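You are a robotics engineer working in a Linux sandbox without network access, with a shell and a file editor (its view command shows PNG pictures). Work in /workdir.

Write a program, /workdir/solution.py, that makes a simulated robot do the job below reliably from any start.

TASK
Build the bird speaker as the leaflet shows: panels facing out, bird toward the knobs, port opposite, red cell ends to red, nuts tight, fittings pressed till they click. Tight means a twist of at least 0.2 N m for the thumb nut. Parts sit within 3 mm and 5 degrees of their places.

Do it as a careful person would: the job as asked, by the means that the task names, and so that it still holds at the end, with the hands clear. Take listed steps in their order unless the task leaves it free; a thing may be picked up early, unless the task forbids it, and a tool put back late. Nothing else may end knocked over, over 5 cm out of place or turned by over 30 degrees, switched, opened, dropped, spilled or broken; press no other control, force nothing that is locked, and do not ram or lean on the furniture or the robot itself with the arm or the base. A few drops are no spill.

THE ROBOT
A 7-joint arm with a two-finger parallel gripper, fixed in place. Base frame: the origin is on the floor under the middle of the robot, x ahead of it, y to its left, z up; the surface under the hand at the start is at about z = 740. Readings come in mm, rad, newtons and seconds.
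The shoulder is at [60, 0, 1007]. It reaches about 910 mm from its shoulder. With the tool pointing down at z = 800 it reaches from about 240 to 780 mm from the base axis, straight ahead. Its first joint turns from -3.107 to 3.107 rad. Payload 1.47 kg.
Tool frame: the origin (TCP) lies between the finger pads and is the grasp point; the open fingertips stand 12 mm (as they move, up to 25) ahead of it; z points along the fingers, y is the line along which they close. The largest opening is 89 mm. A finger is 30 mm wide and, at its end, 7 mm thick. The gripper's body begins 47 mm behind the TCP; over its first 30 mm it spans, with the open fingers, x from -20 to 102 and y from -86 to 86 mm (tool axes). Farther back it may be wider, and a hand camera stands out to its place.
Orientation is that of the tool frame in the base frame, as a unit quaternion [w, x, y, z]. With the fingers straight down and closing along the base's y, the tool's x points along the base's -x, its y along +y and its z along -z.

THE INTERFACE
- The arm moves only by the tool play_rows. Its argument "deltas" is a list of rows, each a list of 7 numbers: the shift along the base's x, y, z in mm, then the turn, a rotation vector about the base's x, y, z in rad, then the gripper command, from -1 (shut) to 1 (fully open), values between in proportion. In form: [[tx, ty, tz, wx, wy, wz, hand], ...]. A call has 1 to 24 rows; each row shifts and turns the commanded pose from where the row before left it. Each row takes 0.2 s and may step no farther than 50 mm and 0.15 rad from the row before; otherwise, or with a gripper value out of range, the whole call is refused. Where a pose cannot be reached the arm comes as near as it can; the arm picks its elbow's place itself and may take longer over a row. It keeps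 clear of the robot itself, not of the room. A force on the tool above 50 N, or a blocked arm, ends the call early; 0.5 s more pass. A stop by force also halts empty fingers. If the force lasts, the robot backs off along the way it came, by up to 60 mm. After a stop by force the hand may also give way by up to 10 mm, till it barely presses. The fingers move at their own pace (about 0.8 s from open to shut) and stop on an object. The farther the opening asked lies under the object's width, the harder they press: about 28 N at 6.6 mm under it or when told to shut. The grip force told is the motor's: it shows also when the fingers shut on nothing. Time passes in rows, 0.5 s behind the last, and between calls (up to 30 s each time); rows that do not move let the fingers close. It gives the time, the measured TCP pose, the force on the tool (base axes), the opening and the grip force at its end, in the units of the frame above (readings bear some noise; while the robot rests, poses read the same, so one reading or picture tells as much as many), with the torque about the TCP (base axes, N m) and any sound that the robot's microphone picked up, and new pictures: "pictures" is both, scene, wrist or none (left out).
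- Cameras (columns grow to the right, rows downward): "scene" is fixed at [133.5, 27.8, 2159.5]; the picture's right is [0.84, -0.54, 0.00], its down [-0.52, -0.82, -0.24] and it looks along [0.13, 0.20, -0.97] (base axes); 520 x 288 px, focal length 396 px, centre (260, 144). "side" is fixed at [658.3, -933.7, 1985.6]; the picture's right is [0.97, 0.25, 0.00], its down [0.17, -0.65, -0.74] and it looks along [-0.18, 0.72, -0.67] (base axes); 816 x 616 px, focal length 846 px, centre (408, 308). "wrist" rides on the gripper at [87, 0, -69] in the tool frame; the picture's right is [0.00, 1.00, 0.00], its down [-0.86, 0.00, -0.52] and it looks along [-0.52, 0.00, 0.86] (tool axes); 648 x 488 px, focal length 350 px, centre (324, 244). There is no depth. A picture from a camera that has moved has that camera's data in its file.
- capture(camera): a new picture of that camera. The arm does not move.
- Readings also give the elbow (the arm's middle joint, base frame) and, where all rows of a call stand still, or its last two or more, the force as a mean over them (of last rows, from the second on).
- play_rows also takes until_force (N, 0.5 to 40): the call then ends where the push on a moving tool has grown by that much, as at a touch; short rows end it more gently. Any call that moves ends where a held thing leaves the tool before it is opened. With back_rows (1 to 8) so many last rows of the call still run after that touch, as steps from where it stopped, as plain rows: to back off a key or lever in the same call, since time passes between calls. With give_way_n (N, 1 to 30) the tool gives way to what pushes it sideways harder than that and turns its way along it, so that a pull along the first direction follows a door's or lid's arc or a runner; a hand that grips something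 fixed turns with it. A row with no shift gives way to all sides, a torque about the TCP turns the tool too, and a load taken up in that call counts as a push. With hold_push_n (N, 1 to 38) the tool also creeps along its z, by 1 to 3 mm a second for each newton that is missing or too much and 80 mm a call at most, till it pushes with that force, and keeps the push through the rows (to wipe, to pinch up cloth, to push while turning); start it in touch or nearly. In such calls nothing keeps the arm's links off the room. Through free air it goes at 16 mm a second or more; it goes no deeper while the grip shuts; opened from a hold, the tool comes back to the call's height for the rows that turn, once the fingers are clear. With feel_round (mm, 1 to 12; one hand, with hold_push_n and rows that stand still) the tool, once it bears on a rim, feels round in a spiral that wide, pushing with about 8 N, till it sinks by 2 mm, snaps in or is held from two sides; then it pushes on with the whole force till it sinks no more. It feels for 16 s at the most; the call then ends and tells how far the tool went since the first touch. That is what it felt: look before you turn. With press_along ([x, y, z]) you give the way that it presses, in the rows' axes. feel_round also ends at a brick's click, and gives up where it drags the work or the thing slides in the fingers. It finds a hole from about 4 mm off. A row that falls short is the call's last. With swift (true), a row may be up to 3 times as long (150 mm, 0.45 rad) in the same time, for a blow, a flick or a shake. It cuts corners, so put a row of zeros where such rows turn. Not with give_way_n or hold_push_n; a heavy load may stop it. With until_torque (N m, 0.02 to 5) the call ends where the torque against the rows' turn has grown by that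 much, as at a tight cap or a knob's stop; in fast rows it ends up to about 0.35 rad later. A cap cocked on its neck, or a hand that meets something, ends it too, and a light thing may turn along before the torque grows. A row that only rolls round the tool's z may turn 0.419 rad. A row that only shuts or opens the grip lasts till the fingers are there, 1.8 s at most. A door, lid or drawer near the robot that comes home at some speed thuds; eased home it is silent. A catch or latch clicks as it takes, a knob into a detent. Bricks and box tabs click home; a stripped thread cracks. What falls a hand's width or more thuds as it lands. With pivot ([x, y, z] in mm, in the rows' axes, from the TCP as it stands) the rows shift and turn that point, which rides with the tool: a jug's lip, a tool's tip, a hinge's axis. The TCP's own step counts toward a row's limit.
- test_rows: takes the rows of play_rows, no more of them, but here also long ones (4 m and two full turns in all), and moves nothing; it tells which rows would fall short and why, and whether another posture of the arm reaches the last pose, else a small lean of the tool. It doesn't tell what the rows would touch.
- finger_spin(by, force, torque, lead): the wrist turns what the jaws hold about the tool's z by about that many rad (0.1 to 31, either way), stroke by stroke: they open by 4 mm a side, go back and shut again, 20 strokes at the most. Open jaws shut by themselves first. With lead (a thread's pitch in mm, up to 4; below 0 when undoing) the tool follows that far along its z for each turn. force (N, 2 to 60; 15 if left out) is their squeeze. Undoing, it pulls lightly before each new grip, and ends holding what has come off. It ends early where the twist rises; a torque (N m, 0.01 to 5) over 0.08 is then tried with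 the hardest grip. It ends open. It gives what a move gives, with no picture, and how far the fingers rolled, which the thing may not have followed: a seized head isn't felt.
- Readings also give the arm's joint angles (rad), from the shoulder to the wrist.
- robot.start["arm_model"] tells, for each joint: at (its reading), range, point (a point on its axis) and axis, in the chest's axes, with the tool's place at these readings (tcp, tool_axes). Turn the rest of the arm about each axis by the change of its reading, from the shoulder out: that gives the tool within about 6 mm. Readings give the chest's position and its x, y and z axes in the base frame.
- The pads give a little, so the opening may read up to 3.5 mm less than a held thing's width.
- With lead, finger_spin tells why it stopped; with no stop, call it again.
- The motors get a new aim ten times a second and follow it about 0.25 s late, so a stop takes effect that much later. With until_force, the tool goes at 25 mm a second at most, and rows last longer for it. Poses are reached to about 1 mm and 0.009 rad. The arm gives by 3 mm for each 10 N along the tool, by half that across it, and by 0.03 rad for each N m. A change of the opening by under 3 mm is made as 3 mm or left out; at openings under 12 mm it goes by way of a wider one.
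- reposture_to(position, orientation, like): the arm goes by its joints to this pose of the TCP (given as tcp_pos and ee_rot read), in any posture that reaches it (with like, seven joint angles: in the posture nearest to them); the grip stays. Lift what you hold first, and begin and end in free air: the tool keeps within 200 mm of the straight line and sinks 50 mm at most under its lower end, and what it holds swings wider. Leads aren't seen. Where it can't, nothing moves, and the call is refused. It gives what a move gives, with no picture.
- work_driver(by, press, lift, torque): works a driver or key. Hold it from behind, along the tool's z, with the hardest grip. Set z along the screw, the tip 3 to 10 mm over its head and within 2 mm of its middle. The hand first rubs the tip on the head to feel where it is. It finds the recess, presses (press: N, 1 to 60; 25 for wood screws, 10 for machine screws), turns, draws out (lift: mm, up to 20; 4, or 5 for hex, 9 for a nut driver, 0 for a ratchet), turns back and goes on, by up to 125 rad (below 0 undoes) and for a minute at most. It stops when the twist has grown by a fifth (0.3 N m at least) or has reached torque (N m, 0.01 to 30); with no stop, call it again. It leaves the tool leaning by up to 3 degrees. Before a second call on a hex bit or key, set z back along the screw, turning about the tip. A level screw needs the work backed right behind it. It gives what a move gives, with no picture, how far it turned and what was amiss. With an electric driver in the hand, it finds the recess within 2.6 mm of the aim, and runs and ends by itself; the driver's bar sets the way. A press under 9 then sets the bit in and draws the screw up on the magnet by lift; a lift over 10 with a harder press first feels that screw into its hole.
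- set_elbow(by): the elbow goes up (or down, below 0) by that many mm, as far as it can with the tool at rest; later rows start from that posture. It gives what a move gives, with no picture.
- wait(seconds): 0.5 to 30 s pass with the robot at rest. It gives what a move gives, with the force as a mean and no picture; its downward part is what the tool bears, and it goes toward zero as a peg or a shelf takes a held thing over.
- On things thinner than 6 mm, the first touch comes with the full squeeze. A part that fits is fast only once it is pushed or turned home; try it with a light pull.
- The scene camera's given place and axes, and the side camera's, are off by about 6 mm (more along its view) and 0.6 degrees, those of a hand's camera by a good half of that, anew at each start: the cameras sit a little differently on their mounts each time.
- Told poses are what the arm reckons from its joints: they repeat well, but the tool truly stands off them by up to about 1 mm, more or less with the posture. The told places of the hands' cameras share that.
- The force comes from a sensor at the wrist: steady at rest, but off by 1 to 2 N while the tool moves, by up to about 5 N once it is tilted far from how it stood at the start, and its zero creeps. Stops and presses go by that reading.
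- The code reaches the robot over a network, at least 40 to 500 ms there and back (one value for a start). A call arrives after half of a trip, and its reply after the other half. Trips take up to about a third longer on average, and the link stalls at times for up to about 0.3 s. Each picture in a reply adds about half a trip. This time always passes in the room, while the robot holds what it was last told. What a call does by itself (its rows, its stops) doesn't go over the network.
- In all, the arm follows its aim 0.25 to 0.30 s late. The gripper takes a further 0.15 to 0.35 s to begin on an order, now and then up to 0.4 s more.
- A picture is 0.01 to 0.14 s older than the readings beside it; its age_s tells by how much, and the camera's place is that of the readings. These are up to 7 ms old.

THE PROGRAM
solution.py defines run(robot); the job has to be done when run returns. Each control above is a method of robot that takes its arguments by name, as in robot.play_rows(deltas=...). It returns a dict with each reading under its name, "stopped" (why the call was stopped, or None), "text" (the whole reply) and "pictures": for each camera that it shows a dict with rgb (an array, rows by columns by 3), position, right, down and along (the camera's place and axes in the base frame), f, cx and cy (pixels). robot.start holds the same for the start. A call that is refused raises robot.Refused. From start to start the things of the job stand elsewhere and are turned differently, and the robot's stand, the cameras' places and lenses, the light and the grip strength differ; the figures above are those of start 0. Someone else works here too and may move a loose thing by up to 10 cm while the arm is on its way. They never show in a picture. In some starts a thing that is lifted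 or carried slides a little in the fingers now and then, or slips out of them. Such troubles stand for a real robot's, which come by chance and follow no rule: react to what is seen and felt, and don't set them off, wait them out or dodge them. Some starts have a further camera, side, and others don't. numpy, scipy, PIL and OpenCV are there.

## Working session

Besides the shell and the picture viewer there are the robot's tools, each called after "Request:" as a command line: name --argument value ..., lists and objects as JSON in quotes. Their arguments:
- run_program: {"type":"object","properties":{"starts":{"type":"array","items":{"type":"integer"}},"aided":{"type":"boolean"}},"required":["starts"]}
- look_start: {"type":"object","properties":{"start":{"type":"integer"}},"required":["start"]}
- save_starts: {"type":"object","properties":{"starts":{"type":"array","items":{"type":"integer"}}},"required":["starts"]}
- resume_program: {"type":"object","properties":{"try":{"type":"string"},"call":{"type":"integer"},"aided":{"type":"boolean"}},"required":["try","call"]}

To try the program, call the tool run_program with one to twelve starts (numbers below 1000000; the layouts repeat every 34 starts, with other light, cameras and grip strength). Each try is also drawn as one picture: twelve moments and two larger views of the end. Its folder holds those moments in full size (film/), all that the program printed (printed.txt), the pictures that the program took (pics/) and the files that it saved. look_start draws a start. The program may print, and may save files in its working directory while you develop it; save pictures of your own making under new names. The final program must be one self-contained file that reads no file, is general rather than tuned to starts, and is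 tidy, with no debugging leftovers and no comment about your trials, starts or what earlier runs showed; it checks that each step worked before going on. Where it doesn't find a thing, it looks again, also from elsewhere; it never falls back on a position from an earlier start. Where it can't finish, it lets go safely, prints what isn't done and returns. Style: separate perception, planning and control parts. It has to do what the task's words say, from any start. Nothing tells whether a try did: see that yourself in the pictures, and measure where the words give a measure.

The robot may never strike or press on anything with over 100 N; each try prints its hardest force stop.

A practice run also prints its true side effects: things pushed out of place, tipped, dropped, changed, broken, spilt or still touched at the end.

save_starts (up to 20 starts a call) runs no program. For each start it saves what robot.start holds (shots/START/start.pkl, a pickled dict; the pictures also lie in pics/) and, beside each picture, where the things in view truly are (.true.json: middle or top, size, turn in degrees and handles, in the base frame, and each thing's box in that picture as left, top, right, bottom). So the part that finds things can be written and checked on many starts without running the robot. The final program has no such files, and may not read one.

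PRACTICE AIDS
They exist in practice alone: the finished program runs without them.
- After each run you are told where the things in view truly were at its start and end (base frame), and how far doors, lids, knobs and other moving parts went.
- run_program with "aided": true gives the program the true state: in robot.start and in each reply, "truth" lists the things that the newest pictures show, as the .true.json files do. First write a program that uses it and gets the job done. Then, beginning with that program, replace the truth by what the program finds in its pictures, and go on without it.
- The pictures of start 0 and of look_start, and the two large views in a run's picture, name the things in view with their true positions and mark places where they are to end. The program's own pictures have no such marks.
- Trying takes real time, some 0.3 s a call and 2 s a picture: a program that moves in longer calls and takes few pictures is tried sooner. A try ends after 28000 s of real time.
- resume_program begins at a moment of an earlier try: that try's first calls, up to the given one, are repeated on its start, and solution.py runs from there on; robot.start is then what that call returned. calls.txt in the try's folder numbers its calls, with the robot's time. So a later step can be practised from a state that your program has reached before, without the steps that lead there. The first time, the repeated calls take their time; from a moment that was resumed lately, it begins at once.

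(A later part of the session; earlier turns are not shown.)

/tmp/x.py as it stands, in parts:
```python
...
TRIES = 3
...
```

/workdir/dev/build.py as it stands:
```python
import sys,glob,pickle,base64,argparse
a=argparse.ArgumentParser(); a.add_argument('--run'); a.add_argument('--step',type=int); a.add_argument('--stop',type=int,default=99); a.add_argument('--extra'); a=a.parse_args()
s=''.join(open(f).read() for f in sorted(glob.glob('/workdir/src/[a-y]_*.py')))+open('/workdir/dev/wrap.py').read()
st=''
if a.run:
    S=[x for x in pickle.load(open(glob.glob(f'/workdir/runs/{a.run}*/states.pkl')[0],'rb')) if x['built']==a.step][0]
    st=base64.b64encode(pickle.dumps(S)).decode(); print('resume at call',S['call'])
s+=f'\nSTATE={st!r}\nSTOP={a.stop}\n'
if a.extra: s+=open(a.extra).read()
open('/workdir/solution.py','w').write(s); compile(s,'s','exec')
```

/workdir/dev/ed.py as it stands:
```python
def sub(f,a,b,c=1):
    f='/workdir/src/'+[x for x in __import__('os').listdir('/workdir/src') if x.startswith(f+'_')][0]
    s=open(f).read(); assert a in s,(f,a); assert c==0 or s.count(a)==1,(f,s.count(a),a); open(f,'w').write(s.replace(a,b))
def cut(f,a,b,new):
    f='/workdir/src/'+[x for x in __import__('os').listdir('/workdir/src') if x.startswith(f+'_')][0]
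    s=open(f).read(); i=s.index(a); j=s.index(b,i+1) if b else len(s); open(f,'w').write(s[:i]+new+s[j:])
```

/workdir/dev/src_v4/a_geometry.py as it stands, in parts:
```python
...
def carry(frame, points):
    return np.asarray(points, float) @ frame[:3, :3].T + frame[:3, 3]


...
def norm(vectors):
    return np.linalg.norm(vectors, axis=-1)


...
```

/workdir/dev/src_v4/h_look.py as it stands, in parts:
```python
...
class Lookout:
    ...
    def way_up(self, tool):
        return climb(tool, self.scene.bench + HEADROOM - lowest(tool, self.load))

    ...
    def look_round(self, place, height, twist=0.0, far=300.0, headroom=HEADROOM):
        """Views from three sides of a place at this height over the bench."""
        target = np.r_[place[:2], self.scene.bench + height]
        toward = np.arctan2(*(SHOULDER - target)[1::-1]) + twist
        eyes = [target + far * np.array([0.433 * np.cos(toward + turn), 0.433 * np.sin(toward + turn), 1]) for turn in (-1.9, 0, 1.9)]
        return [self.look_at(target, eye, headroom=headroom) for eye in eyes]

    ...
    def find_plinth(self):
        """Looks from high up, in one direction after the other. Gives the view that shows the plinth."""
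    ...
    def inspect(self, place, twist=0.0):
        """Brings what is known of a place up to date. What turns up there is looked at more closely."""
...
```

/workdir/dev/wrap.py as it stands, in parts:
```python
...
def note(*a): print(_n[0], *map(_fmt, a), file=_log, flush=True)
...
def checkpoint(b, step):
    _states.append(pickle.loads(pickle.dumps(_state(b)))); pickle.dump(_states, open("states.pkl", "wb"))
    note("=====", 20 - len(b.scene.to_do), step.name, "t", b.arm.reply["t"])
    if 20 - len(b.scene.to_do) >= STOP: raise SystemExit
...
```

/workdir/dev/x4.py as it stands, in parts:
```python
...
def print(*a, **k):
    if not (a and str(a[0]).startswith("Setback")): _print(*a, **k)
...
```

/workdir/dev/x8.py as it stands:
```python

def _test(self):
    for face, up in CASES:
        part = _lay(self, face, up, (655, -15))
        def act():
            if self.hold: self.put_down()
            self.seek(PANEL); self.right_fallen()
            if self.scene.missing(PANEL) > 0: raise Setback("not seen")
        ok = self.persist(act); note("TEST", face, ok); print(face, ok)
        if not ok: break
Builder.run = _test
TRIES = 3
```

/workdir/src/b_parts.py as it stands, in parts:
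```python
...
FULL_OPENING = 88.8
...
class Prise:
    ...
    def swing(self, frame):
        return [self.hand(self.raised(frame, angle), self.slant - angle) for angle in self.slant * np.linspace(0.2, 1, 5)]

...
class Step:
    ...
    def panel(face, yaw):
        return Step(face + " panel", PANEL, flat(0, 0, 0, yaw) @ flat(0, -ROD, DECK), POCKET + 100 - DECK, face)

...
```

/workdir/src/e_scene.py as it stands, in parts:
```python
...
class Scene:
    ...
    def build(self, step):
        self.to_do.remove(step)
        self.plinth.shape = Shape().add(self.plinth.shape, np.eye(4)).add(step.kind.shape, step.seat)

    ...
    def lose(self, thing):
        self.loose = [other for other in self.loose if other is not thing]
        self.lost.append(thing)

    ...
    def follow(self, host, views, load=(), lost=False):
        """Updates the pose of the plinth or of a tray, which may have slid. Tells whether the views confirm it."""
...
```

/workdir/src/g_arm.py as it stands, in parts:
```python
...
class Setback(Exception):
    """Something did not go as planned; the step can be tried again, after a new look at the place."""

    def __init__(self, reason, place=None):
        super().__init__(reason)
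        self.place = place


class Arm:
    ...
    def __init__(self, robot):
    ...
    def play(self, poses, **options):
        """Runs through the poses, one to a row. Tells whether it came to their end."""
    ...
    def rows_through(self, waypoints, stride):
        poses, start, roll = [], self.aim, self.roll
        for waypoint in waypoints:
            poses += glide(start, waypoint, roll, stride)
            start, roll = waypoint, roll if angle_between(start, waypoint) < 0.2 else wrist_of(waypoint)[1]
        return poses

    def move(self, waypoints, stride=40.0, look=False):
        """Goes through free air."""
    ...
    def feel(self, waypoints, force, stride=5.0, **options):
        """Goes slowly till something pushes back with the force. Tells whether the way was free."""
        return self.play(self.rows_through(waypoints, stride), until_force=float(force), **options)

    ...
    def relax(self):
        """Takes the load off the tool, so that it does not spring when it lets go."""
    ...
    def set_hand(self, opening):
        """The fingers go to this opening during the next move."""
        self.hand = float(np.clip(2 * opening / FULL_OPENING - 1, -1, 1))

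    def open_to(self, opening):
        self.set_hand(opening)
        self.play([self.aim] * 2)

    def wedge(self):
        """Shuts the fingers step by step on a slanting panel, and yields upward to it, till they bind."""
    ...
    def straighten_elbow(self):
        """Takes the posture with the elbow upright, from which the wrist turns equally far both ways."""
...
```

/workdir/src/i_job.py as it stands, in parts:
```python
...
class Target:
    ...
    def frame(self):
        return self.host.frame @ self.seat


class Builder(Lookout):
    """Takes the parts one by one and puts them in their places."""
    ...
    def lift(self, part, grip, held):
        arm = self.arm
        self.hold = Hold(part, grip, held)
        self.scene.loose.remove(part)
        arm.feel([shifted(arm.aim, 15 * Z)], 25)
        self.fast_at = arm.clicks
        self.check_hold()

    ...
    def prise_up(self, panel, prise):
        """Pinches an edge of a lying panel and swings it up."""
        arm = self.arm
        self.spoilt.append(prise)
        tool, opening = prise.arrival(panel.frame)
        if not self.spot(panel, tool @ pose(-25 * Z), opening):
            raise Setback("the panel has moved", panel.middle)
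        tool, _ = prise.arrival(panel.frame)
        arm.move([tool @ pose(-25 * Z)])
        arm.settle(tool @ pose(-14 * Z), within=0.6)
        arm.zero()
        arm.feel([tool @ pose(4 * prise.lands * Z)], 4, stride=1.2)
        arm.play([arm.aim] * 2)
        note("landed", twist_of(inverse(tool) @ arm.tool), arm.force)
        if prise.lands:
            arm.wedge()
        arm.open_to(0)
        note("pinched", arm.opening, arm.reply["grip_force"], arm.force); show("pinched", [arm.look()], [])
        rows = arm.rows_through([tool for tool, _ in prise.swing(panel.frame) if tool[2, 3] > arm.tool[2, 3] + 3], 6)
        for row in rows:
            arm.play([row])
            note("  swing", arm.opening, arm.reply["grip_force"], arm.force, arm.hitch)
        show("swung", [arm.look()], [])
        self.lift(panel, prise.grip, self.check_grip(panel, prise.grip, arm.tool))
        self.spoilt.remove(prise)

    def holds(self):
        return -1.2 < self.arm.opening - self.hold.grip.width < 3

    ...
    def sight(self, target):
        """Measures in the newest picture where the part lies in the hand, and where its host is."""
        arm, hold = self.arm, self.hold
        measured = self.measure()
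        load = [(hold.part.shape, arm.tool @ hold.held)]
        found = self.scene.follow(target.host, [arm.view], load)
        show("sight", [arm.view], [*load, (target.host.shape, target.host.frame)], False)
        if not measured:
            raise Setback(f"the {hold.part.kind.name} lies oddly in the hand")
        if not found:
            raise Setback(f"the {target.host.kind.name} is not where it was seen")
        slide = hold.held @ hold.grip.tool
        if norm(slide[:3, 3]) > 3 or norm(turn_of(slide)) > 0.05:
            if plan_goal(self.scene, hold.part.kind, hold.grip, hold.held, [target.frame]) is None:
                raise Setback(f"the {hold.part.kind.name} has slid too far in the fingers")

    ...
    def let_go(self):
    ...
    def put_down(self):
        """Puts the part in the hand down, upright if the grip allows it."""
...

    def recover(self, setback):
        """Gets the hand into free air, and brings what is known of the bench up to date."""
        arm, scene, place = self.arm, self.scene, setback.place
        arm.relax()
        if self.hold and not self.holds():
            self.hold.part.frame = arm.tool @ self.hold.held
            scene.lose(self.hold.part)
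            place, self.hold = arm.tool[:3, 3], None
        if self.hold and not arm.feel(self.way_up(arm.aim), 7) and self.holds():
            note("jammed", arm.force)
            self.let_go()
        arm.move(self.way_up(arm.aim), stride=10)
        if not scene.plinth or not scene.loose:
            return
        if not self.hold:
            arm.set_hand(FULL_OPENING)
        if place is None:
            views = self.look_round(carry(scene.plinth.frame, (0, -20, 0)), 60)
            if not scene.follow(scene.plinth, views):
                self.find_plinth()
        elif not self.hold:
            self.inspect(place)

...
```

```bash
cd /workdir; cp -r src dev/src_v5; cat dev/ed.py dev/lg.sh; cat src/d_search.py
```

```text
def sub(f,a,b,c=1):
    f='/workdir/src/'+[x for x in __import__('os').listdir('/workdir/src') if x.startswith(f+'_')][0]
    s=open(f).read(); assert a in s,(f,a); assert c==0 or s.count(a)==1,(f,s.count(a),a); open(f,'w').write(s.replace(a,b))
def cut(f,a,b,new):
    f='/workdir/src/'+[x for x in __import__('os').listdir('/workdir/src') if x.startswith(f+'_')][0]
    s=open(f).read(); i=s.index(a); j=s.index(b,i+1) if b else len(s); open(f,'w').write(s[:i]+new+s[j:])
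#!/bin/bash
# lg.sh RUN FROM TO : compact log
awk -v a=${2:-0} -v b=${3:-99999} '$1>=a && $1<=b' /workdir/runs/$1*/log.txt | grep -v "^[0-9]* found" | sed -e "s/stopped in row [0-9]*: the force on the tool changed by as much as was asked.*/TOUCH/; s/ None \[\]//; s/'mean force: [^']*',* *//; s/  */ /g; s/clicks /c/; s/, / /g" | cut -c1-${W:-210}


# =============================================================================
# Perception: finding things
# =============================================================================

PLAIN_BACK = 0.022  # a panel's back shows less relief than this
UPRIGHT = 0.3       # a part that leans less is taken as it stands


def halo(points, width):
    """Points that ring the given ones round, at their top and at their foot."""
    angle = spaced(24)
    spokes = np.c_[np.cos(angle), np.sin(angle)]
    hull = cv2.convexHull((points[:, None, :2] + width * spokes).reshape(-1, 2).astype(np.float32))[:, 0]
    hull = np.vstack([hull, hull[:1]])
    run = np.r_[0, np.cumsum(norm(np.diff(hull, axis=0)))]
    ring = np.column_stack([np.interp(angle / (2 * np.pi) * run[-1], run, line) for line in hull.T])
    return np.vstack([np.c_[ring, np.full(len(ring), z)] for z in (points[:, 2].max(), points[:, 2].min())])


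def colour_share(views, maps, points):
    """How well sets of points show a colour, over all the views that see them."""
    found, seen = 0.0, 0.1 * points.shape[-2]
    for view, likeness in zip(views, maps):
        values = view.lookup(np.dstack([likeness * view.clear, view.clear]), points).sum(axis=-2)
        found, seen = found + values[..., 0], seen + values[..., 1]
    return found / seen


def colour_guesses(views, kind, rest, near, radius):
    """Poses at which the kind, resting so, has its colours and its surroundings don't; the best first."""
    size = norm(carry(rest, kind.shape.skin)[:, :2]).max()
    step = np.clip(size / 14, 3, 10)
    paint = [([view.likeness(colour) for view in views], carry(rest, points)) for colour, points in kind.paint]
    anchor = paint[0][1][0] * (1, 1, 0)
    ticks = np.arange(-radius, radius, step)
    grid = np.stack(np.meshgrid(ticks, ticks, [0.0]), -1).reshape(-1, 3)
    grid = grid[norm(grid) < radius] + (near[0], near[1], 0) + anchor
    grid = grid[colour_share(views, paint[0][0], (grid + paint[0][1][0] - anchor)[:, None]) > 0.3]
    repeats = kind.symmetry * kind.guises if abs(rest[2, 2]) > 0.99 else 1
    yaws = np.arange(0, 2 * np.pi / repeats, step / size) if repeats else [0.0]
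    ring = halo(carry(rest, kind.shape.skin), 1.5 * step)
    guesses = []
    for yaw in yaws:
        turn = flat(0, 0, 0, yaw)
        origins = grid - carry(turn, anchor)
        origins = origins[colour_share(views, paint[0][0], origins[:, None] + carry(turn, paint[0][1][1::5])) > 0.4]
        inside = [colour_share(views, maps, origins[:, None] + carry(turn, points)) for maps, points in paint]
        outside = colour_share(views, paint[0][0], origins[:, None] + carry(turn, ring))
        scores = np.prod(inside, axis=0) ** (1 / len(paint)) - 0.8 * outside
        guesses.append(np.c_[scores, origins[:, :2], np.full(len(scores), yaw)])
    guesses = np.vstack(guesses)
    guesses = guesses[guesses[:, 0] > 0.2]
    while len(guesses):
        score, x, y, yaw = guesses[np.argmax(guesses[:, 0])]
        yield score, flat(x, y, 0, yaw) @ rest
        guesses = guesses[norm(guesses[:, 1:3] - (x, y)) > 0.7 * size]


def edge_share(views, shape, frame, others, shifts=np.zeros((1, 3)), expected=0):
    """How well the shape's edge points, or the expected number of them, meet edges in the views; for each of the shifts."""
    met, count = np.zeros(len(shifts)), 0
    for view in views:
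        points, tangents = visible_edges(view, shape, frame, others)
        stride, count = 1 + len(points) // 150, count + len(points)
        points, tangents = points[::stride], tangents[::stride]
        right, down = edge_normals(view, frame, points, tangents)[2].T
        grain = view.lookup(view.grain, shifts[:, None] + carry(frame, points))
        met += stride * (grain[..., 0] @ (right ** 2 - down ** 2) + grain[..., 1] @ (2 * right * down))
    return met / (max(count, expected) + 5)


def edge_guesses(views, shape, frames, others, radius=12.0, step=2.0):
    """Poses near those of a series at which the shape's edges show; the best first."""
    ticks = np.arange(-radius, radius + 0.1, step)
    shifts = np.stack(np.meshgrid(ticks, ticks, [0.0]), -1).reshape(-1, 3)
    shares = np.array([edge_share(views, shape, frame, others, shifts) for frame in frames])
    best = shares.max(axis=1)
    peaks = np.flatnonzero((best >= np.roll(best, 1)) & (best >= np.roll(best, -1)))
    return [shifted(frames[peak], shifts[np.argmax(shares[peak])]) for peak in peaks[np.argsort(-best[peaks])]]


def fit_resting(views, kind, guess, others, shift, turn):
    """Fits a thing that rests as in the guess, but may be off by so much."""
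    spread = [shift, shift, 0.3, kind.leans[0] + 1e-4, kind.leans[1] + 1e-4, turn if kind.symmetry else 1e-4]
    return fit_shape(views, kind.shape, guess, spread, others, reach=max(0.7 * shift, 3))


def guise_shares(views, kind, frame, others):
    """How well each of the look-alike turns of a thing agrees with the views."""
    return np.array([edge_share(views, kind.telltale, frame @ flat(0, 0, 0, yaw), others)[0] for yaw in spaced(kind.guises)])


def overlaps(shape, frame, others):
    return any(np.mean(other.gap_to(carry(inverse(place) @ frame, shape.skin)) < 0.5) > 0.2
               for other, place in around(frame, others, 300))


def find(views, kind, rest, near, radius, count=1, others=()):
    """Up to so many things of a kind within the radius, each with its certainty; the most certain first."""
    found = []
    for score, guess in itertools.islice(colour_guesses(views, kind, rest, near, radius), count + 3):
        if overlaps(kind.shape, guess, others):
            continue
        close = around(guess, others, 250)
        starts = edge_guesses(views, kind.shape, turns(guess, spaced(48)), close)[:2] if kind.guises > 1 else [guess]
        fit = max((fit_resting(views, kind, start, close, 5 + kind.radius / 20, 0.1) for start in starts),
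                  key=lambda fit: fit.support)
        if kind.guises > 1:
            yaw = spaced(kind.guises)[np.argmax(guise_shares(views, kind, fit.frame, close))]
            fit = fit_resting(views, kind, fit.frame @ flat(0, 0, 0, yaw), close, 1.0, 0.03)
        found.append((score * fit.support, fit.frame))
    chosen = []
    for certainty, frame in sorted(found, key=lambda entry: -entry[0]):
        if not overlaps(kind.shape, frame, [(kind.shape, place) for _, place in chosen]):
            chosen.append((certainty, frame))
    return chosen[:count]


def reach_for(views, frame, shift):
    """How many pixels to search for edges that may be off by so many mm."""
    return max(0.7 * shift * np.mean([view.focal / distance(view.camera, frame) for view in views]), 3)


def fit_loose(views, kind, guess, others, shift=2.0, turn=0.04):
    """Fits a part that may lie anyhow."""
    return fit_shape(views, kind.shape, guess, [shift] * 3 + [turn] * 3, others, reach_for(views, guess, shift), pose(kind.fall.middle))


def fit_lying(views, kind, guess, others):
    """Fits a part that lies still on a level floor."""
    pivot = inverse(guess) @ pose(carry(guess, kind.fall.middle))
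    for shift, turn in ((6, 0.2), (2, 0.05)):
        fit = fit_shape(views, kind.shape, guess, [shift, shift, 0.4, 0.02, 0.02, turn], others, reach_for(views, guess, shift), pivot)
        guess = fit.frame
    return fit


def polish(views, kind, fit, others):
    """Starts anew from poses round a fit, whose edges may have caught on the wrong ones."""
    middle = pose(kind.fall.middle)
    nudges = [nudge for way in (X, Y, Z, -X, -Y, -Z) for nudge in (pose(3.5 * way), pose(turn=0.14 * way))]
    nudges += about(Z, *spaced(kind.guises)[1:])
    for _ in range(4):
        fits = [fit_loose(views, kind, fit.frame @ middle @ nudge @ inverse(middle), others, 3, 0.12) for nudge in nudges]
        best = max(fits, key=lambda fit: fit.support)
        if best.support < fit.support + 0.01:
            break
        fit = best
    return fit


def mark_evidence(views, kind, frame):
    """Above 0 if the views show the mark on a part's one end, below 0 if they should and don't."""
    if kind.fall.mark is None:
        return 0.0
    *sets, least = kind.fall.mark
    evidence = []
    for view in views:
        eye = carry(inverse(frame), view.eye)
        if abs(unit(eye)[2]) > 0.3 and not kind.shape.hides(eye, sets[0][:1], 0).any() and view.sees(carry(frame, sets[0])).all():
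            first, second = (view.sample(view.tones, view.project(carry(frame, points))[None])[0].mean(axis=0) for points in sets)
            evidence.append(norm(first - second) - least)
    return np.mean(evidence) if evidence else 0.0


def end_for_end(kind, frame):
    middle = pose(kind.fall.middle)
    return frame @ middle @ DOWNWARD @ inverse(middle)


def levelled(kind, frame):
    """A round part's pose, turned about its own axis so that its y lies level."""
    if kind is CELL:
        return frame @ pose(turn=-np.arctan2(frame[2, 1], frame[2, 2]) * X)
    if kind.symmetry or abs(frame[2, 2]) > np.cos(UPRIGHT):
        return frame
    return frame @ flat(0, 0, 0, np.arctan2(-frame[2, 1], -frame[2, 0]))


def fallen_guesses(views, kind, ways, floors, near, radius, others):
    """Poses at which a part shows its colours, lying in one of these ways; the best first."""
    anyhow, guesses = replace(kind, paint=kind.fall.paint, guises=1), []
    for turn, floor in itertools.product(ways, floors):
        found = itertools.islice(colour_guesses(views, anyhow, kind.lying(turn, floor), near, radius), 8)
        guesses += itertools.islice((entry for entry in found if not overlaps(kind.shape, entry[1], others)), 2)
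    return [guess for _, guess in sorted(guesses, key=lambda entry: -entry[0])]


def fit_fallen(views, kind, guess, others):
    close = around(guess, others, 350)
    fit = fit_loose(views, kind, fit_loose(views, kind, guess, close, 6, 0.25).frame, close, 3, 0.12)
    if kind.fall.mark:
        frame = max(fit.frame, end_for_end(kind, fit.frame), key=lambda frame: mark_evidence(views, kind, frame))
        fit = fit_loose(views, kind, frame, close)
    return fit


def relief_of(view, frame, shift=(0, 0)):
    """The lightness round the middle of a panel's face, by angle and radius."""
    radius, angle = np.meshgrid(np.arange(4.0, 35, 2), spaced(96))
    disc = np.dstack([shift[0] + radius * np.cos(angle), np.full(radius.shape, -5.5), shift[1] + 47 + radius * np.sin(angle)])
    return np.log(view.sample(view.smooth, view.project(carry(frame, disc))).mean(axis=2) + 8)


def read_panel(view, frame):
    """How much relief the near side of a panel shows, and which one it is."""
    readings = []
    for shift in itertools.product(range(-4, 5), range(-8, 9)):
        light = relief_of(view, frame, shift)
        waves = np.square(np.abs(np.fft.rfft(light[:, 4:], axis=0)) / len(light)).mean(axis=1)
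        readings.append((np.sqrt(waves[3:].sum()), np.median(light[:, 11:]) - np.median(light[:, :7]),
                         (waves[8] + waves[16]) / waves[3:].sum()))
    relief, dark_middle, eightfold = np.transpose(readings)
    note("panel", relief.min(), dark_middle.max(), eightfold.max())
    if dark_middle.max() > 0.5:
        return dark_middle.max(), "port"
    return relief.min(), "rosette" if eightfold.max() > 0.27 else "bird"


def carving(view, frame):
    """Where a panel's face shows edges, as a picture at one pixel to the millimetre."""
    x, z = np.meshgrid(np.arange(-42.0, 43), np.arange(5.0, 90))
    light = np.log(view.sample(view.smooth, view.project(carry(frame, np.dstack([x, np.full(x.shape, -8.0), z])))).mean(axis=2) + 8)
    return cv2.GaussianBlur(np.sqrt(np.hypot(*np.gradient(light))), (0, 0), 1.5)


def same_carving(first, second):
    return cv2.matchTemplate(first, second[6:-6, 6:-6], cv2.TM_CCOEFF_NORMED).max()
```

```bash
cd /workdir/dev; cat > /tmp/e.py <<'EOF'
from ed import *
sub('g','''    def __init__(self, reason, place=None):
        super().__init__(reason)
        self.place = place
''','''    def __init__(self, reason, place=None, host=None):
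        super().__init__(reason)
        self.place = place  # where loose parts may have moved
        self.host = host    # a tray that may have slid
''')
sub('i','''            raise Setback(f"the {target.host.kind.name} is not where it was seen")''','''            raise Setback(f"the {target.host.kind.name} is not where it was seen", host=target.host)''')
cut('i','    def recover(self, setback):',None,'''    def free_hand(self):
        """Gets the hand into free air. It lets go of a part that is stuck."""
        arm = self.arm
        arm.relax()
        if self.hold and not arm.feel(self.way_up(arm.aim), 7) and self.holds():
            note("jammed", arm.force)
            self.let_go()
        try:
            arm.move(self.way_up(arm.aim), stride=10)
        except Setback:
            if norm(arm.force) < 10:
                arm.straighten_elbow()
            arm.move(self.way_up(arm.aim), stride=10)

    def recover(self, setback):
        """Gets the hand clear, and brings what is known of the bench up to date."""
        arm, scene, place = self.arm, self.scene, setback.place
        if self.hold and not self.holds():
            self.hold.part.frame = arm.tool @ self.hold.held
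            scene.lose(self.hold.part)
            place, self.hold = arm.tool[:3, 3], None
        self.free_hand()
        if not scene.plinth or not scene.loose:
            return
        if not self.hold:
            arm.set_hand(FULL_OPENING)
        if place is None and setback.host in scene.trays.values():
            scene.follow(setback.host, self.look_round(setback.host.frame[:3, 3], 10), lost=True)
        elif place is None:
            if not scene.follow(scene.plinth, self.look_round(carry(scene.plinth.frame, (0, -20, 0)), 60)):
                self.find_plinth()
        elif not self.hold:
            self.inspect(place)

    def persist(self, action, *details):
        """Tries an action till it works. Tells whether it did."""
        self.spoilt, self.fast_at, self.tight, setback = [], self.arm.clicks, False, None
        for _ in range(TRIES):
            try:
                if setback:
                    self.recover(setback)
                action(*details)
                return True
            except Setback as error:
                setback = error
            except (self.arm.robot.Refused, ArithmeticError, LookupError, ValueError) as error:
                note(traceback.format_exc())
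                setback = Setback(f"a call or a reckoning failed ({error})")
            note("SETBACK", setback, setback.place)
            print(f"Setback: {setback}.")
        return False

    def wind_up(self):
        """Puts down what is still in the hand, and takes the hand clear of the work."""
        if self.hold:
            self.put_down()
        self.free_hand()

    def run(self):
        scene = self.scene
        if scene.plinth or self.persist(self.survey):
            self.persist(self.draw_plinth_closer)
            checkpoint(self, scene.to_do[0])
            while scene.to_do and self.persist(self.fit, scene.to_do[0]):
                scene.build(scene.to_do[0])
                if scene.to_do: checkpoint(self, scene.to_do[0])
        self.persist(self.wind_up)
        print(f"Not done: {', '.join(step.name for step in scene.to_do)}." if scene.to_do else "The bird speaker is built.")


def run(robot):
    Builder(robot).run()
''')
cut('i','        if prise.lands:\n            arm.wedge()','        self.lift(panel, prise.grip','''        if prise.lands:
            arm.wedge()
        arm.open_to(0)
        note("pinched", arm.opening, arm.reply["grip_force"], arm.force)
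        if arm.opening > 6:
            arm.play(arm.rows_through([tool for tool, _ in prise.swing(panel.frame) if tool[2, 3] > arm.tool[2, 3] + 3], 6))
        note("swung", arm.opening, arm.reply["grip_force"], arm.force, arm.hitch)
''')
EOF
python3 /tmp/e.py; cd ..; grep -n "draw_plinth_closer" src/*.py; (cat dev/x5.py dev/x8.py; echo "CASES=[('port',True),('bird',True)]") > /tmp/x.py; python3 dev/build.py --run 021_start0 --step 7 --extra /tmp/x.py
```

```text
src/i_job.py:354:    def draw_plinth_closer(self):
src/i_job.py:498:        if scene.plinth or (self.persist(self.survey) and self.persist(self.draw_plinth_closer)):
resume at call 221Traceback (most recent call last):
  File "/tmp/e.py", line 1, in <module>
    from ed import *
ModuleNotFoundError: No module named 'ed'
```

```bash
cd /workdir/dev; PYTHONPATH=. python3 /tmp/e.py; cd ..; grep -n "draw_plinth_closer" src/*.py; (cat dev/x5.py dev/x8.py; echo "CASES=[('port',True),('bird',True)]") > /tmp/x.py; python3 dev/build.py --run 021_start0 --step 7 --extra /tmp/x.py
```

```text
src/i_job.py:352:    def draw_plinth_closer(self):
src/i_job.py:517:            self.persist(self.draw_plinth_closer)
resume at call 221
```

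Request:
resume_program --try "021_start0" --call 221 --aided true

```text
start 0: the program ran to its end; ended at 969 s after 160 calls; force stops 0; side effects: none; picture: runs/035_start0/film.png
truly, at the start (base frame, mm): speaker plinth middle [351.0, 387.0, 809.0], turned 163.0 degrees; corner post middle [12.0, 581.0, 796.0], turned -45.0 degrees; corner post middle [91.0, 584.0, 796.0], turned -154.0 degrees; corner post middle [152.0, 522.0, 796.0], turned 104.0 degrees; corner post middle [140.0, 454.0, 796.0], turned -45.0 degrees; bird panel middle [104.0, 631.0, 793.0], turned -45.0 degrees; port panel middle [193.0, 550.0, 793.0], turned -45.0 degrees; rosette panel middle [167.0, 695.0, 793.0], turned -45.0 degrees; rosette panel middle [252.0, 610.0, 793.0], turned -45.0 degrees; top board middle [599.0, 236.0, 761.0], turned -52.0 degrees; small loudspeaker middle [700.0, 169.0, 764.0], turned -52.0 degrees; brass grille middle [643.0, 122.0, 752.0], turned -52.0 degrees; amplifier card middle [484.0, 200.0, 771.0], turned -52.0 degrees; battery cell middle [548.0, 144.0, 755.0], turned -52.0 degrees; wooden knob middle [594.0, 75.0, 754.0], turned -52.0 degrees; battery cell middle [521.0, 123.0, 755.0], turned -52.0 degrees
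truly, at the end (base frame, mm): speaker plinth middle [351.0, 387.0, 809.0], turned 163.0 degrees; corner post middle [414.0, 402.0, 809.0], turned 164.0 degrees; corner post middle [382.0, 295.0, 809.0], turned 73.0 degrees; corner post middle [274.0, 327.0, 809.0], turned -17.0 degrees; corner post middle [306.0, 434.0, 809.0], turned -107.0 degrees; bird panel middle [113.0, 644.0, 793.0], turned 135.0 degrees; port panel middle [197.0, 551.0, 793.0], turned 135.0 degrees; rosette panel middle [167.0, 694.0, 793.0], turned -45.0 degrees; rosette panel middle [252.0, 610.0, 793.0], turned -45.0 degrees; top board middle [599.0, 236.0, 761.0], turned -52.0 degrees; small loudspeaker middle [700.0, 169.0, 764.0], turned -52.0 degrees; brass grille middle [643.0, 122.0, 752.0], turned -52.0 degrees; amplifier card middle [354.0, 400.0, 791.0], turned 164.0 degrees; battery cell middle [336.0, 335.0, 776.0], turned 164.0 degrees; wooden knob middle [593.0, 75.0, 754.0], turned -52.0 degrees; battery cell middle [344.0, 365.0, 777.0], turned 163.0 degrees
port True
bird True
built 7
```

```bash
cd /workdir; W=170 dev/lg.sh 035 | grep -v "spot\|  wedge\|yield\|panel [0-9]" | head -120
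```

```text
227 plan 0.68 0.00 0.00 0.00
232 grip 7.90 28.00 [0.1 0.2 0.1] [-0.5 0.3 -0.7 | -0 -1 1]
245 fallen panel [0.62 0.6 0.62 0.6 ] 1.10 port
245 afresh 0.38 0.53
250 fallen panel [0.61 0.44 0.61 0.44] 1.17 port
250 LIES port [660.13 -15.81 741.81] [-0.01 0.03 -1. ] [-1. 0.04 0.01]
250 prise 8.00 None
250 plan 0.29 0.00 0.00 1.57
257 grip 36.40 17.60 [-0.1 -0.2 -0.1] [0.0 0.0 0.0 | 0 -0 0]
260 held 0.73 [-0.5 -0.1 0.6 | 1 1 -3]
263 laid [0.0 1.0 -1.1 | -3 -2 -3] [0.2 0. 0.9]
268 fallen panel [0.78 0.62 0.78 0.62] 1.20 port
273 fallen panel [0.76 0.49 0.76 0.49] 1.23 port
273 prise 2.69 (0 7 14 np.float64(0.6) 0.0)
279 landed [0.7 0.5 -0.3 | 1 5 -3] [-0.2 0.1 -0.1]
280 pinched 12.80 28.00 [0.3 0.5 2.2]
281 swung 8.50 28.10 [-0.1 0.2 -0.6] False
281 grip 8.50 28.10 [-0.1 0.2 -0.6] [-0.0 0.0 -0.0 | -0 -0 -0]
283 held 0.43 [-0.4 -0.1 -0.5 | 0 1 0]
283 case tray 0.66 [1.3 -0.4 -0.4 | 0 0 1]
284 held 0.42 [-0.3 -0.1 -0.4 | 0 -6 1]
284 case tray 0.56 [1.2 -0.5 -0.3 | 0 0 -2]
286 aimed [-0.3 -0.0 10.1 | 3 -1 2] [ 0.2 -0.1 0.3] c0 w7.9
287 down [0.1 -0.4 5.8 | 2 1 2] [0.3 0.2 1.1] c0 w7.9 row 7: the force on the tool changed by as much a
288 held 0.43 [-0.4 0.5 -0.4 | -0 -9 3]
288 measured [0.0 -1.1 5.5 | 3 2 -2] [ 0.3 -0. 0.7] c0 w7.9
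289 round [0.1 -2.4 5.5 | -4 3 -7] [0.5 0.4 3.4] c0 w7.9
290 down [0.4 -1.6 5.0 | -4 1 2] [ 0.1 -0. 0. ] c0 w7.9 row 4: the force on the tool changed by as much a
291 held 0.61 [-0.4 0.1 -0.4 | -2 -12 4]
291 measured [-0.8 -0.6 5.5 | -3 5 -3] [-0. 0.3 0.1] c0 w7.9
292 round [-3.7 -1.5 -3.4 | -3 1 4] [ 2.1 -2.3 8.7] c0 w7.9 the tool went since the first touch: [2.2 -2.5 -1.2]
296 down [-3.1 -0.8 -3.4 | -6 2 1] [1.6 0.2 2.8] c0 w7.9
296 press [-3.1 -0.8 -3.4 | -6 2 1] [1.6 0.2 2.8] c0 w7.9
298 TEST port True
299 plan 0.64 0.00 0.00 0.00
304 grip 7.90 27.70 [0.6 0. 0.3] [0.2 0.3 0.2 | 1 -1 -0]
317 carving [0.59 0.16 0.09 0.06]
317 fallen panel [0.71 0.61 0.71 0.61] 0.04 bird
317 afresh 0.37 0.65
322 carving [0.6 0.15 0.1 0.08]
322 fallen panel [0.66 0.43 0.66 0.44] 0.06 bird
322 LIES bird [666.49 -11.38 744.4 ] [ 0.01 0.01 -1. ] [-1. -0.02 -0.01]
322 prise 8.00 None
322 plan 0.28 0.00 0.00 1.57
330 grip 65.50 17.90 [ 0.2 -0.4 0.3] [-0.0 0.0 0.0 | -0 0 0]
333 held 0.78 [-0.6 0.4 0.9 | -2 1 2]
335 laid [0.4 -1.4 0.2 | 4 1 -0] [ 0.7 -0.1 0.6]
340 carving [0.63 0.15 0.1 0.06]
340 fallen panel [0.62 0.55 0.62 0.55] 0.05 bird
345 carving [0.64 0.17 0.1 0.08]
345 fallen panel [0.66 0.49 0.66 0.5 ] 0.07 bird
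345 prise 1.99 (0 7 14 np.float64(0.6) 0.0)
350 landed [0.7 0.1 0.6 | -3 4 -0] [-0.3 0. 0.4]
351 pinched 11.50 28.10 [-0.2 0.5 1.5]
352 swung 8.50 28.10 [ 0.2 0. -0.3] False
352 grip 8.50 28.10 [ 0.2 0. -0.3] [0.0 0.0 0.0 | -0 0 0]
354 held 0.39 [-0.3 -0.0 0.8 | 1 10 1]
354 case tray 0.78 [-2.7 0.3 0.4 | -0 -0 7]
355 held 0.37 [-1.7 -0.0 4.5 | 1 -30 0]
355 case tray 0.64 [0.4 -0.5 0.4 | -0 0 -1]
360 aimed [-0.3 -0.4 9.6 | 3 3 -1] [ 0.2 -0.2 -0.2] c0 w8.5
361 down [0.1 -0.9 6.9 | 1 2 -1] [ 0.5 -0.1 1.3] c0 w8.5 row 6: the force on the tool changed by as much a
362 held 0.31 [-1.9 -0.1 4.5 | 1 -26 0]
362 measured [0.4 -0.6 6.8 | 2 -1 -2] [ 0.5 -0.1 0.9] c0 w8.5
363 round [0.8 -1.8 6.7 | -8 -1 1] [0.4 0.5 3.1] c0 w8.5
364 down [0.5 -2.2 6.4 | -9 1 1] [ 0.2 -0.1 0. ] c0 w7.9 row 4: the force on the tool changed by as much a
365 held 0.36 [-1.8 -0.0 4.1 | 1 -29 -0]
365 measured [0.6 -0.2 7.0 | 1 -1 2] [ 0.1 -0.1 0.8] c0 w7.9
366 round [4.0 -2.9 5.3 | -6 -8 14] [-1.3 1.3 6. ] c0 w7.9 the tool went since the first touch: [-0.1 2.6 -1.4]
370 down [3.4 -3.8 5.3 | -4 -7 10] [ 0. -0.3 0.8] c0 w7.9 row 4: the force on the tool changed by as much a
371 held 0.79 [-0.2 0.1 0.9 | 1 -31 -0]
371 measured [3.5 -3.8 8.6 | -3 -6 7] [ 0.1 -0.2 0.6] c0 w7.9
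372 round [3.1 -2.7 6.5 | 1 -1 6] [-0.8 -1.4 0.4] c0 w7.9
373 down [3.0 -3.6 0.6 | -2 -4 5] [ 0.1 -0.2 0.9] c0 w7.9 row 6: the force on the tool changed by as much a
377 press [3.0 -3.3 0.4 | -3 -5 7] [ 0.2 -1.4 7.9] c0 w7.9
381 TEST bird True
```

```bash
cd /workdir; ls runs/035_start0 | grep -v "^o_0[23][0-4]" | tr '\n' ' '; cat dev/om.py; cat dev/pv.py; grep -E "^(35[0-9]|36[0-9]|37[0-9]|38[01]) " runs/035_start0/replies.txt | grep -o "^[0-9]* \|('bird pane[^)]*)" | tr '\n' ' '
```

```text
calls.txt film film.png log.txt o_0250_021_found.jpg o_0251_023_spot.jpg o_0266_024_found.jpg o_0266_027_spot.jpg o_0267_025_found.jpg o_0267_028_spot.jpg o_0267_033_found.jpg o_0268_026_found.jpg o_0268_029_spot.jpg o_0270_030_found.jpg o_0272_031_found.jpg o_0273_032_found.jpg o_0275_034_spot.jpg o_0283_035_sight.jpg o_0284_036_sight.jpg o_0288_037_stuck.jpg o_0291_038_stuck.jpg o_0299_039_spot.jpg o_0354_066_sight.jpg o_0355_067_sight.jpg o_0362_068_stuck.jpg o_0365_069_stuck.jpg o_0371_070_stuck.jpg pics printed.txt replies.txt solution.py trace.txt widths.pkl # om.py RUN scale pattern call... : overlay pictures cropped round the green dots
import sys,glob,cv2,numpy as np
d=sorted(glob.glob(f'/workdir/runs/{sys.argv[1]}*'))[0]; s=float(sys.argv[2]); ims=[]
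for n in sys.argv[4:]:
    for f in sorted(glob.glob(f'{d}/o_{int(n):04d}_*{sys.argv[3]}*.jpg'))[-1:]:
        im=cv2.imread(f); g=(im[...,1].astype(int)-np.maximum(im[...,0],im[...,2])>70)
        ys,xs=np.nonzero(g)
        if len(xs): im=im[max(ys.min()-60,0):ys.max()+60,max(xs.min()-60,0):xs.max()+60]
        im=(255*(im/255.)**.7).astype(np.uint8)
        im=cv2.resize(im,None,fx=s,fy=s,interpolation=cv2.INTER_AREA); cv2.putText(im,n,(3,14),0,.5,(0,255,255)); ims.append(im)
W=1400;x=y=h=0;pos=[]
for i in ims:
    if x+i.shape[1]>W and x: x=0;y+=h;h=0
    pos.append((x,y)); x+=i.shape[1]+2; h=max(h,i.shape[0]+2)
C=np.zeros((y+h,max(p[0]+i.shape[1] for p,i in zip(pos,ims)),3),np.uint8)
for (x,y),i in zip(pos,ims): C[y:y+i.shape[0],x:x+i.shape[1]]=i
cv2.imwrite('/workdir/v/m.png',C)
# pv.py RUN scale n n n : raw wrist pictures
exec(open('/workdir/dev/core.py').read())
R=Run(sys.argv[1]); s=float(sys.argv[2]); ims=[]
for a in sys.argv[3:]:
    n=int(a.split(':')[0]); n=min(k for k in R.f if k>=n); im=R.view(n).rgb
    if ':' in a: x0,y0,x1,y1=eval(a.split(':')[1]); im=im[y0:y1,x0:x1]
    im=zoom(im,s).copy(); cv2.putText(im,str(n),(3,14),0,.5,(255,255,0)); ims.append(im)
save(ims,W=1400)
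350  ('bird pane', 53.0, 579.0, 762.0, 135.0, 78) 351  ('bird pane', 54.0, 579.0, 762.0, 135.0, 79) 352  ('bird pane', 70.0, 593.0, 786.0, 135.0, 51) 353  ('bird pane', 70.0, 594.0, 801.0, 135.0, 51) 354  ('bird pane', 117.0, 640.0, 947.0, 135.0, 7) 355  ('bird pane', 116.0, 642.0, 813.0, 135.0, 7) 356  ('bird pane', 112.0, 644.0, 806.0, 135.0, 7) 357  ('bird pane', 112.0, 643.0, 805.0, 135.0, 7) 358  ('bird pane', 112.0, 643.0, 805.0, 135.0, 7) 359  ('bird pane', 112.0, 643.0, 805.0, 135.0, 7) 360  ('bird pane', 113.0, 644.0, 805.0, 135.0, 7) 361  ('bird pane', 113.0, 644.0, 803.0, 135.0, 6) 362  ('bird pane', 113.0, 644.0, 803.0, 135.0, 6) 363  ('bird pane', 112.0, 644.0, 802.0, 135.0, 6) 364  ('bird pane', 113.0, 644.0, 802.0, 135.0, 5) 365  ('bird pane', 112.0, 643.0, 802.0, 135.0, 5) 366  ('bird pane', 109.0, 643.0, 801.0, 136.0, 1) 367  ('bird pane', 109.0, 643.0, 801.0, 136.0, 0) 368  ('bird pane', 110.0, 644.0, 801.0, 136.0, 0) 369  ('bird pane', 110.0, 644.0, 801.0, 136.0, 0) 370  ('bird pane', 110.0, 643.0, 801.0, 136.0, 0) 371  ('bird pane', 111.0, 643.0, 801.0, 136.0, 0) 372  ('bird pane', 110.0, 641.0, 799.0, 135.0, 2) 373  ('bird pane', 110.0, 641.0, 793.0, 135.0, 2) 374  ('bird pane', 110.0, 641.0, 793.0, 136.0, 2) 375  ('bird pane', 110.0, 641.0, 793.0, 136.0, 2) 376  ('bird pane', 110.0, 641.0, 793.0, 136.0, 2) 377  ('bird pane', 110.0, 641.0, 793.0, 136.0, 2) 378  ('bird pane', 110.0, 641.0, 793.0, 136.0, 2) 379  ('bird pane', 110.0, 641.0, 793.0, 136.0, 2) 380  ('bird pane', 111.0, 643.0, 793.0, 135.0, 5) 381  ('bird pane', 113.0, 644.0, 793.0, 135.0, 7) 
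```

```bash
cd /workdir; cat dev/core.py; sed -n '/^def fit_shape/,/^def fit_mount/p' src/c_fit.py
```

```text
import sys,pickle,glob,time
for f in sorted(glob.glob('/workdir/src/[a-y]_*.py')): exec(compile(open(f).read(),f,'exec'))
def note(*a): print(*a) if VERBOSE else None
def show(*a): pass
trace=show; VERBOSE=False
import os; os.system('rm -f /workdir/v/m.png')
np.set_printoptions(suppress=True,linewidth=200,precision=3)
def load(run): return pickle.load(open(f'/workdir/runs/{run}/log.pkl','rb'))
def truth(L):
    T={}
    for e in L:
        for t in e['truth'] or []: T[(t['name'],tuple(t['centre']))]=t
    return list(T.values())
def mkview(pic,w,mount):
    v=View(pic,w,mount); v.rgb=pic['rgb']; return v
def views(L,name,mount): return [mkview(e['pic'],e['w'],mount) for e in L if e['name']==name]
def overlay(view,items,s=3,others=(),crop=True,pad=25):
    im=cv2.resize(view.rgb,None,fx=s,fy=s,interpolation=cv2.INTER_CUBIC); A=[]
    for shape,frame in items:
        P,T=visible_edges(view,shape,frame,[o for o in list(items)+list(others) if o[1] is not frame])
        if not len(P): continue
        uv=(view.project(carry(frame,P))+.5)*s-.5; A.append(uv); k=2 if s>1.4 else 1
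        for u,v in uv: im[int(round(v)):int(round(v))+k,int(round(u)):int(round(u))+k]=(0,255,0)
    if crop and A:
        A=np.vstack(A); lo=np.maximum(A.min(0)-pad,0).astype(int); hi=(A.max(0)+pad).astype(int); im=im[lo[1]:hi[1],lo[0]:hi[0]]
    return im
def save(ims,fn='/workdir/v/m.png',W=1950):
    x=y=h=0; pos=[]
    for i in ims:
        if x+i.shape[1]>W and x: x=0;y+=h;h=0
        pos.append((x,y)); x+=i.shape[1]+2; h=max(h,i.shape[0]+2)
    C=np.zeros((y+h,max(p[0]+i.shape[1] for p,i in zip(pos,ims)),3),np.uint8)
    for (x,y),i in zip(pos,ims): C[y:y+i.shape[0],x:x+i.shape[1]]=i
    cv2.imwrite(fn,C[...,::-1])
import json
class Run:
    def __init__(s,name):
        s.d=sorted(glob.glob(f'/workdir/runs/{name}*'))[0]; s.w=pickle.load(open(s.d+'/widths.pkl','rb'))
        fs=sorted(glob.glob(s.d+'/pics/*_wrist.png'),key=lambda f:int(f.split('/')[-1].split('_')[0]))
        s.f=dict(zip(s.w,fs[len(fs)-len(s.w):]))
        try: s.states=pickle.load(open(s.d+'/states.pkl','rb')); s.mount=s.states[0]['mount'].copy()
        except Exception: s.states=[]; s.mount=np.eye(4)
        s.truth=[]
        for l in open(s.d+'/replies.txt'):
            if "[('" in l: s.truth.append((int(l.split()[0]),eval(l[l.index("[('"):])))
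    def view(s,n):
        p=json.load(open(s.f[n][:-3]+'json')); p['rgb']=cv2.imread(s.f[n])[...,::-1].copy(); v=mkview(p,s.w[n],s.mount); v.call=n; return v
def gam(im,g=.6): return (255*(im/255.)**g).astype(np.uint8)
def zoom(im,s): return cv2.resize(im,None,fx=s,fy=s,interpolation=cv2.INTER_CUBIC)
K={k.name:k for k in (*PARTS,CASE_TRAY,FITTINGS_TRAY,PLINTH,LEAFLET)}
def scene_at(R,built):
    st=[s for s in R.states if s['built']==built][0]; S=Scene(); th=lambda d: d and Thing(**dict(d,kind=K[d['kind']]))
    S.bench=st['bench']; S.plinth=th(st['plinth']); S.leaflet=th(st['leaflet'])
    S.loose=[th(d) for d in st['loose']]
    for k,d in zip((FITTINGS_TRAY,CASE_TRAY),st['trays']): S.trays[k]=Thing(k,max(either_way(d['frame']),key=lambda f:f[:2,1]@f[:2,3]))
    for s in S.to_do[:built]: S.build(s)
    return S
def fit_shape(views, shape, guess, spread, others=(), reach=3.0, pivot=np.eye(4)):
    """Moves the shape till its edges lie on those in the views.

    spread tells how far the guess may be off, as a twist about the pivot, a frame on the shape."""
    frame, back = guess @ pivot, inverse(pivot)
    for turn, scale in enumerate(narrowing(reach)):
        if turn % 4 == 0:
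            edges = [(view, *visible_edges(view, shape, frame @ back, others)) for view in views]
            edges = [(view, carry(back, points), tangents @ back[:3, :3].T) for view, points, tangents in edges if len(points)]
        if not edges:
            return Fit(guess, 0.0)
        equations = np.vstack([edge_equations(view, frame, points, tangents, scale) for view, points, tangents in edges])
        change = robust_step(equations, spread, twist_of(inverse(guess @ pivot) @ frame), scale)
        frame = frame @ pose(change[:3], change[3:])
    return Fit(frame @ back, np.sum(equations[:, 1] * np.exp(-0.5 * (equations[:, 0] / 0.9) ** 2)) / (len(equations) + 5))


def fit_mount(views, shape, guess, reach):
```

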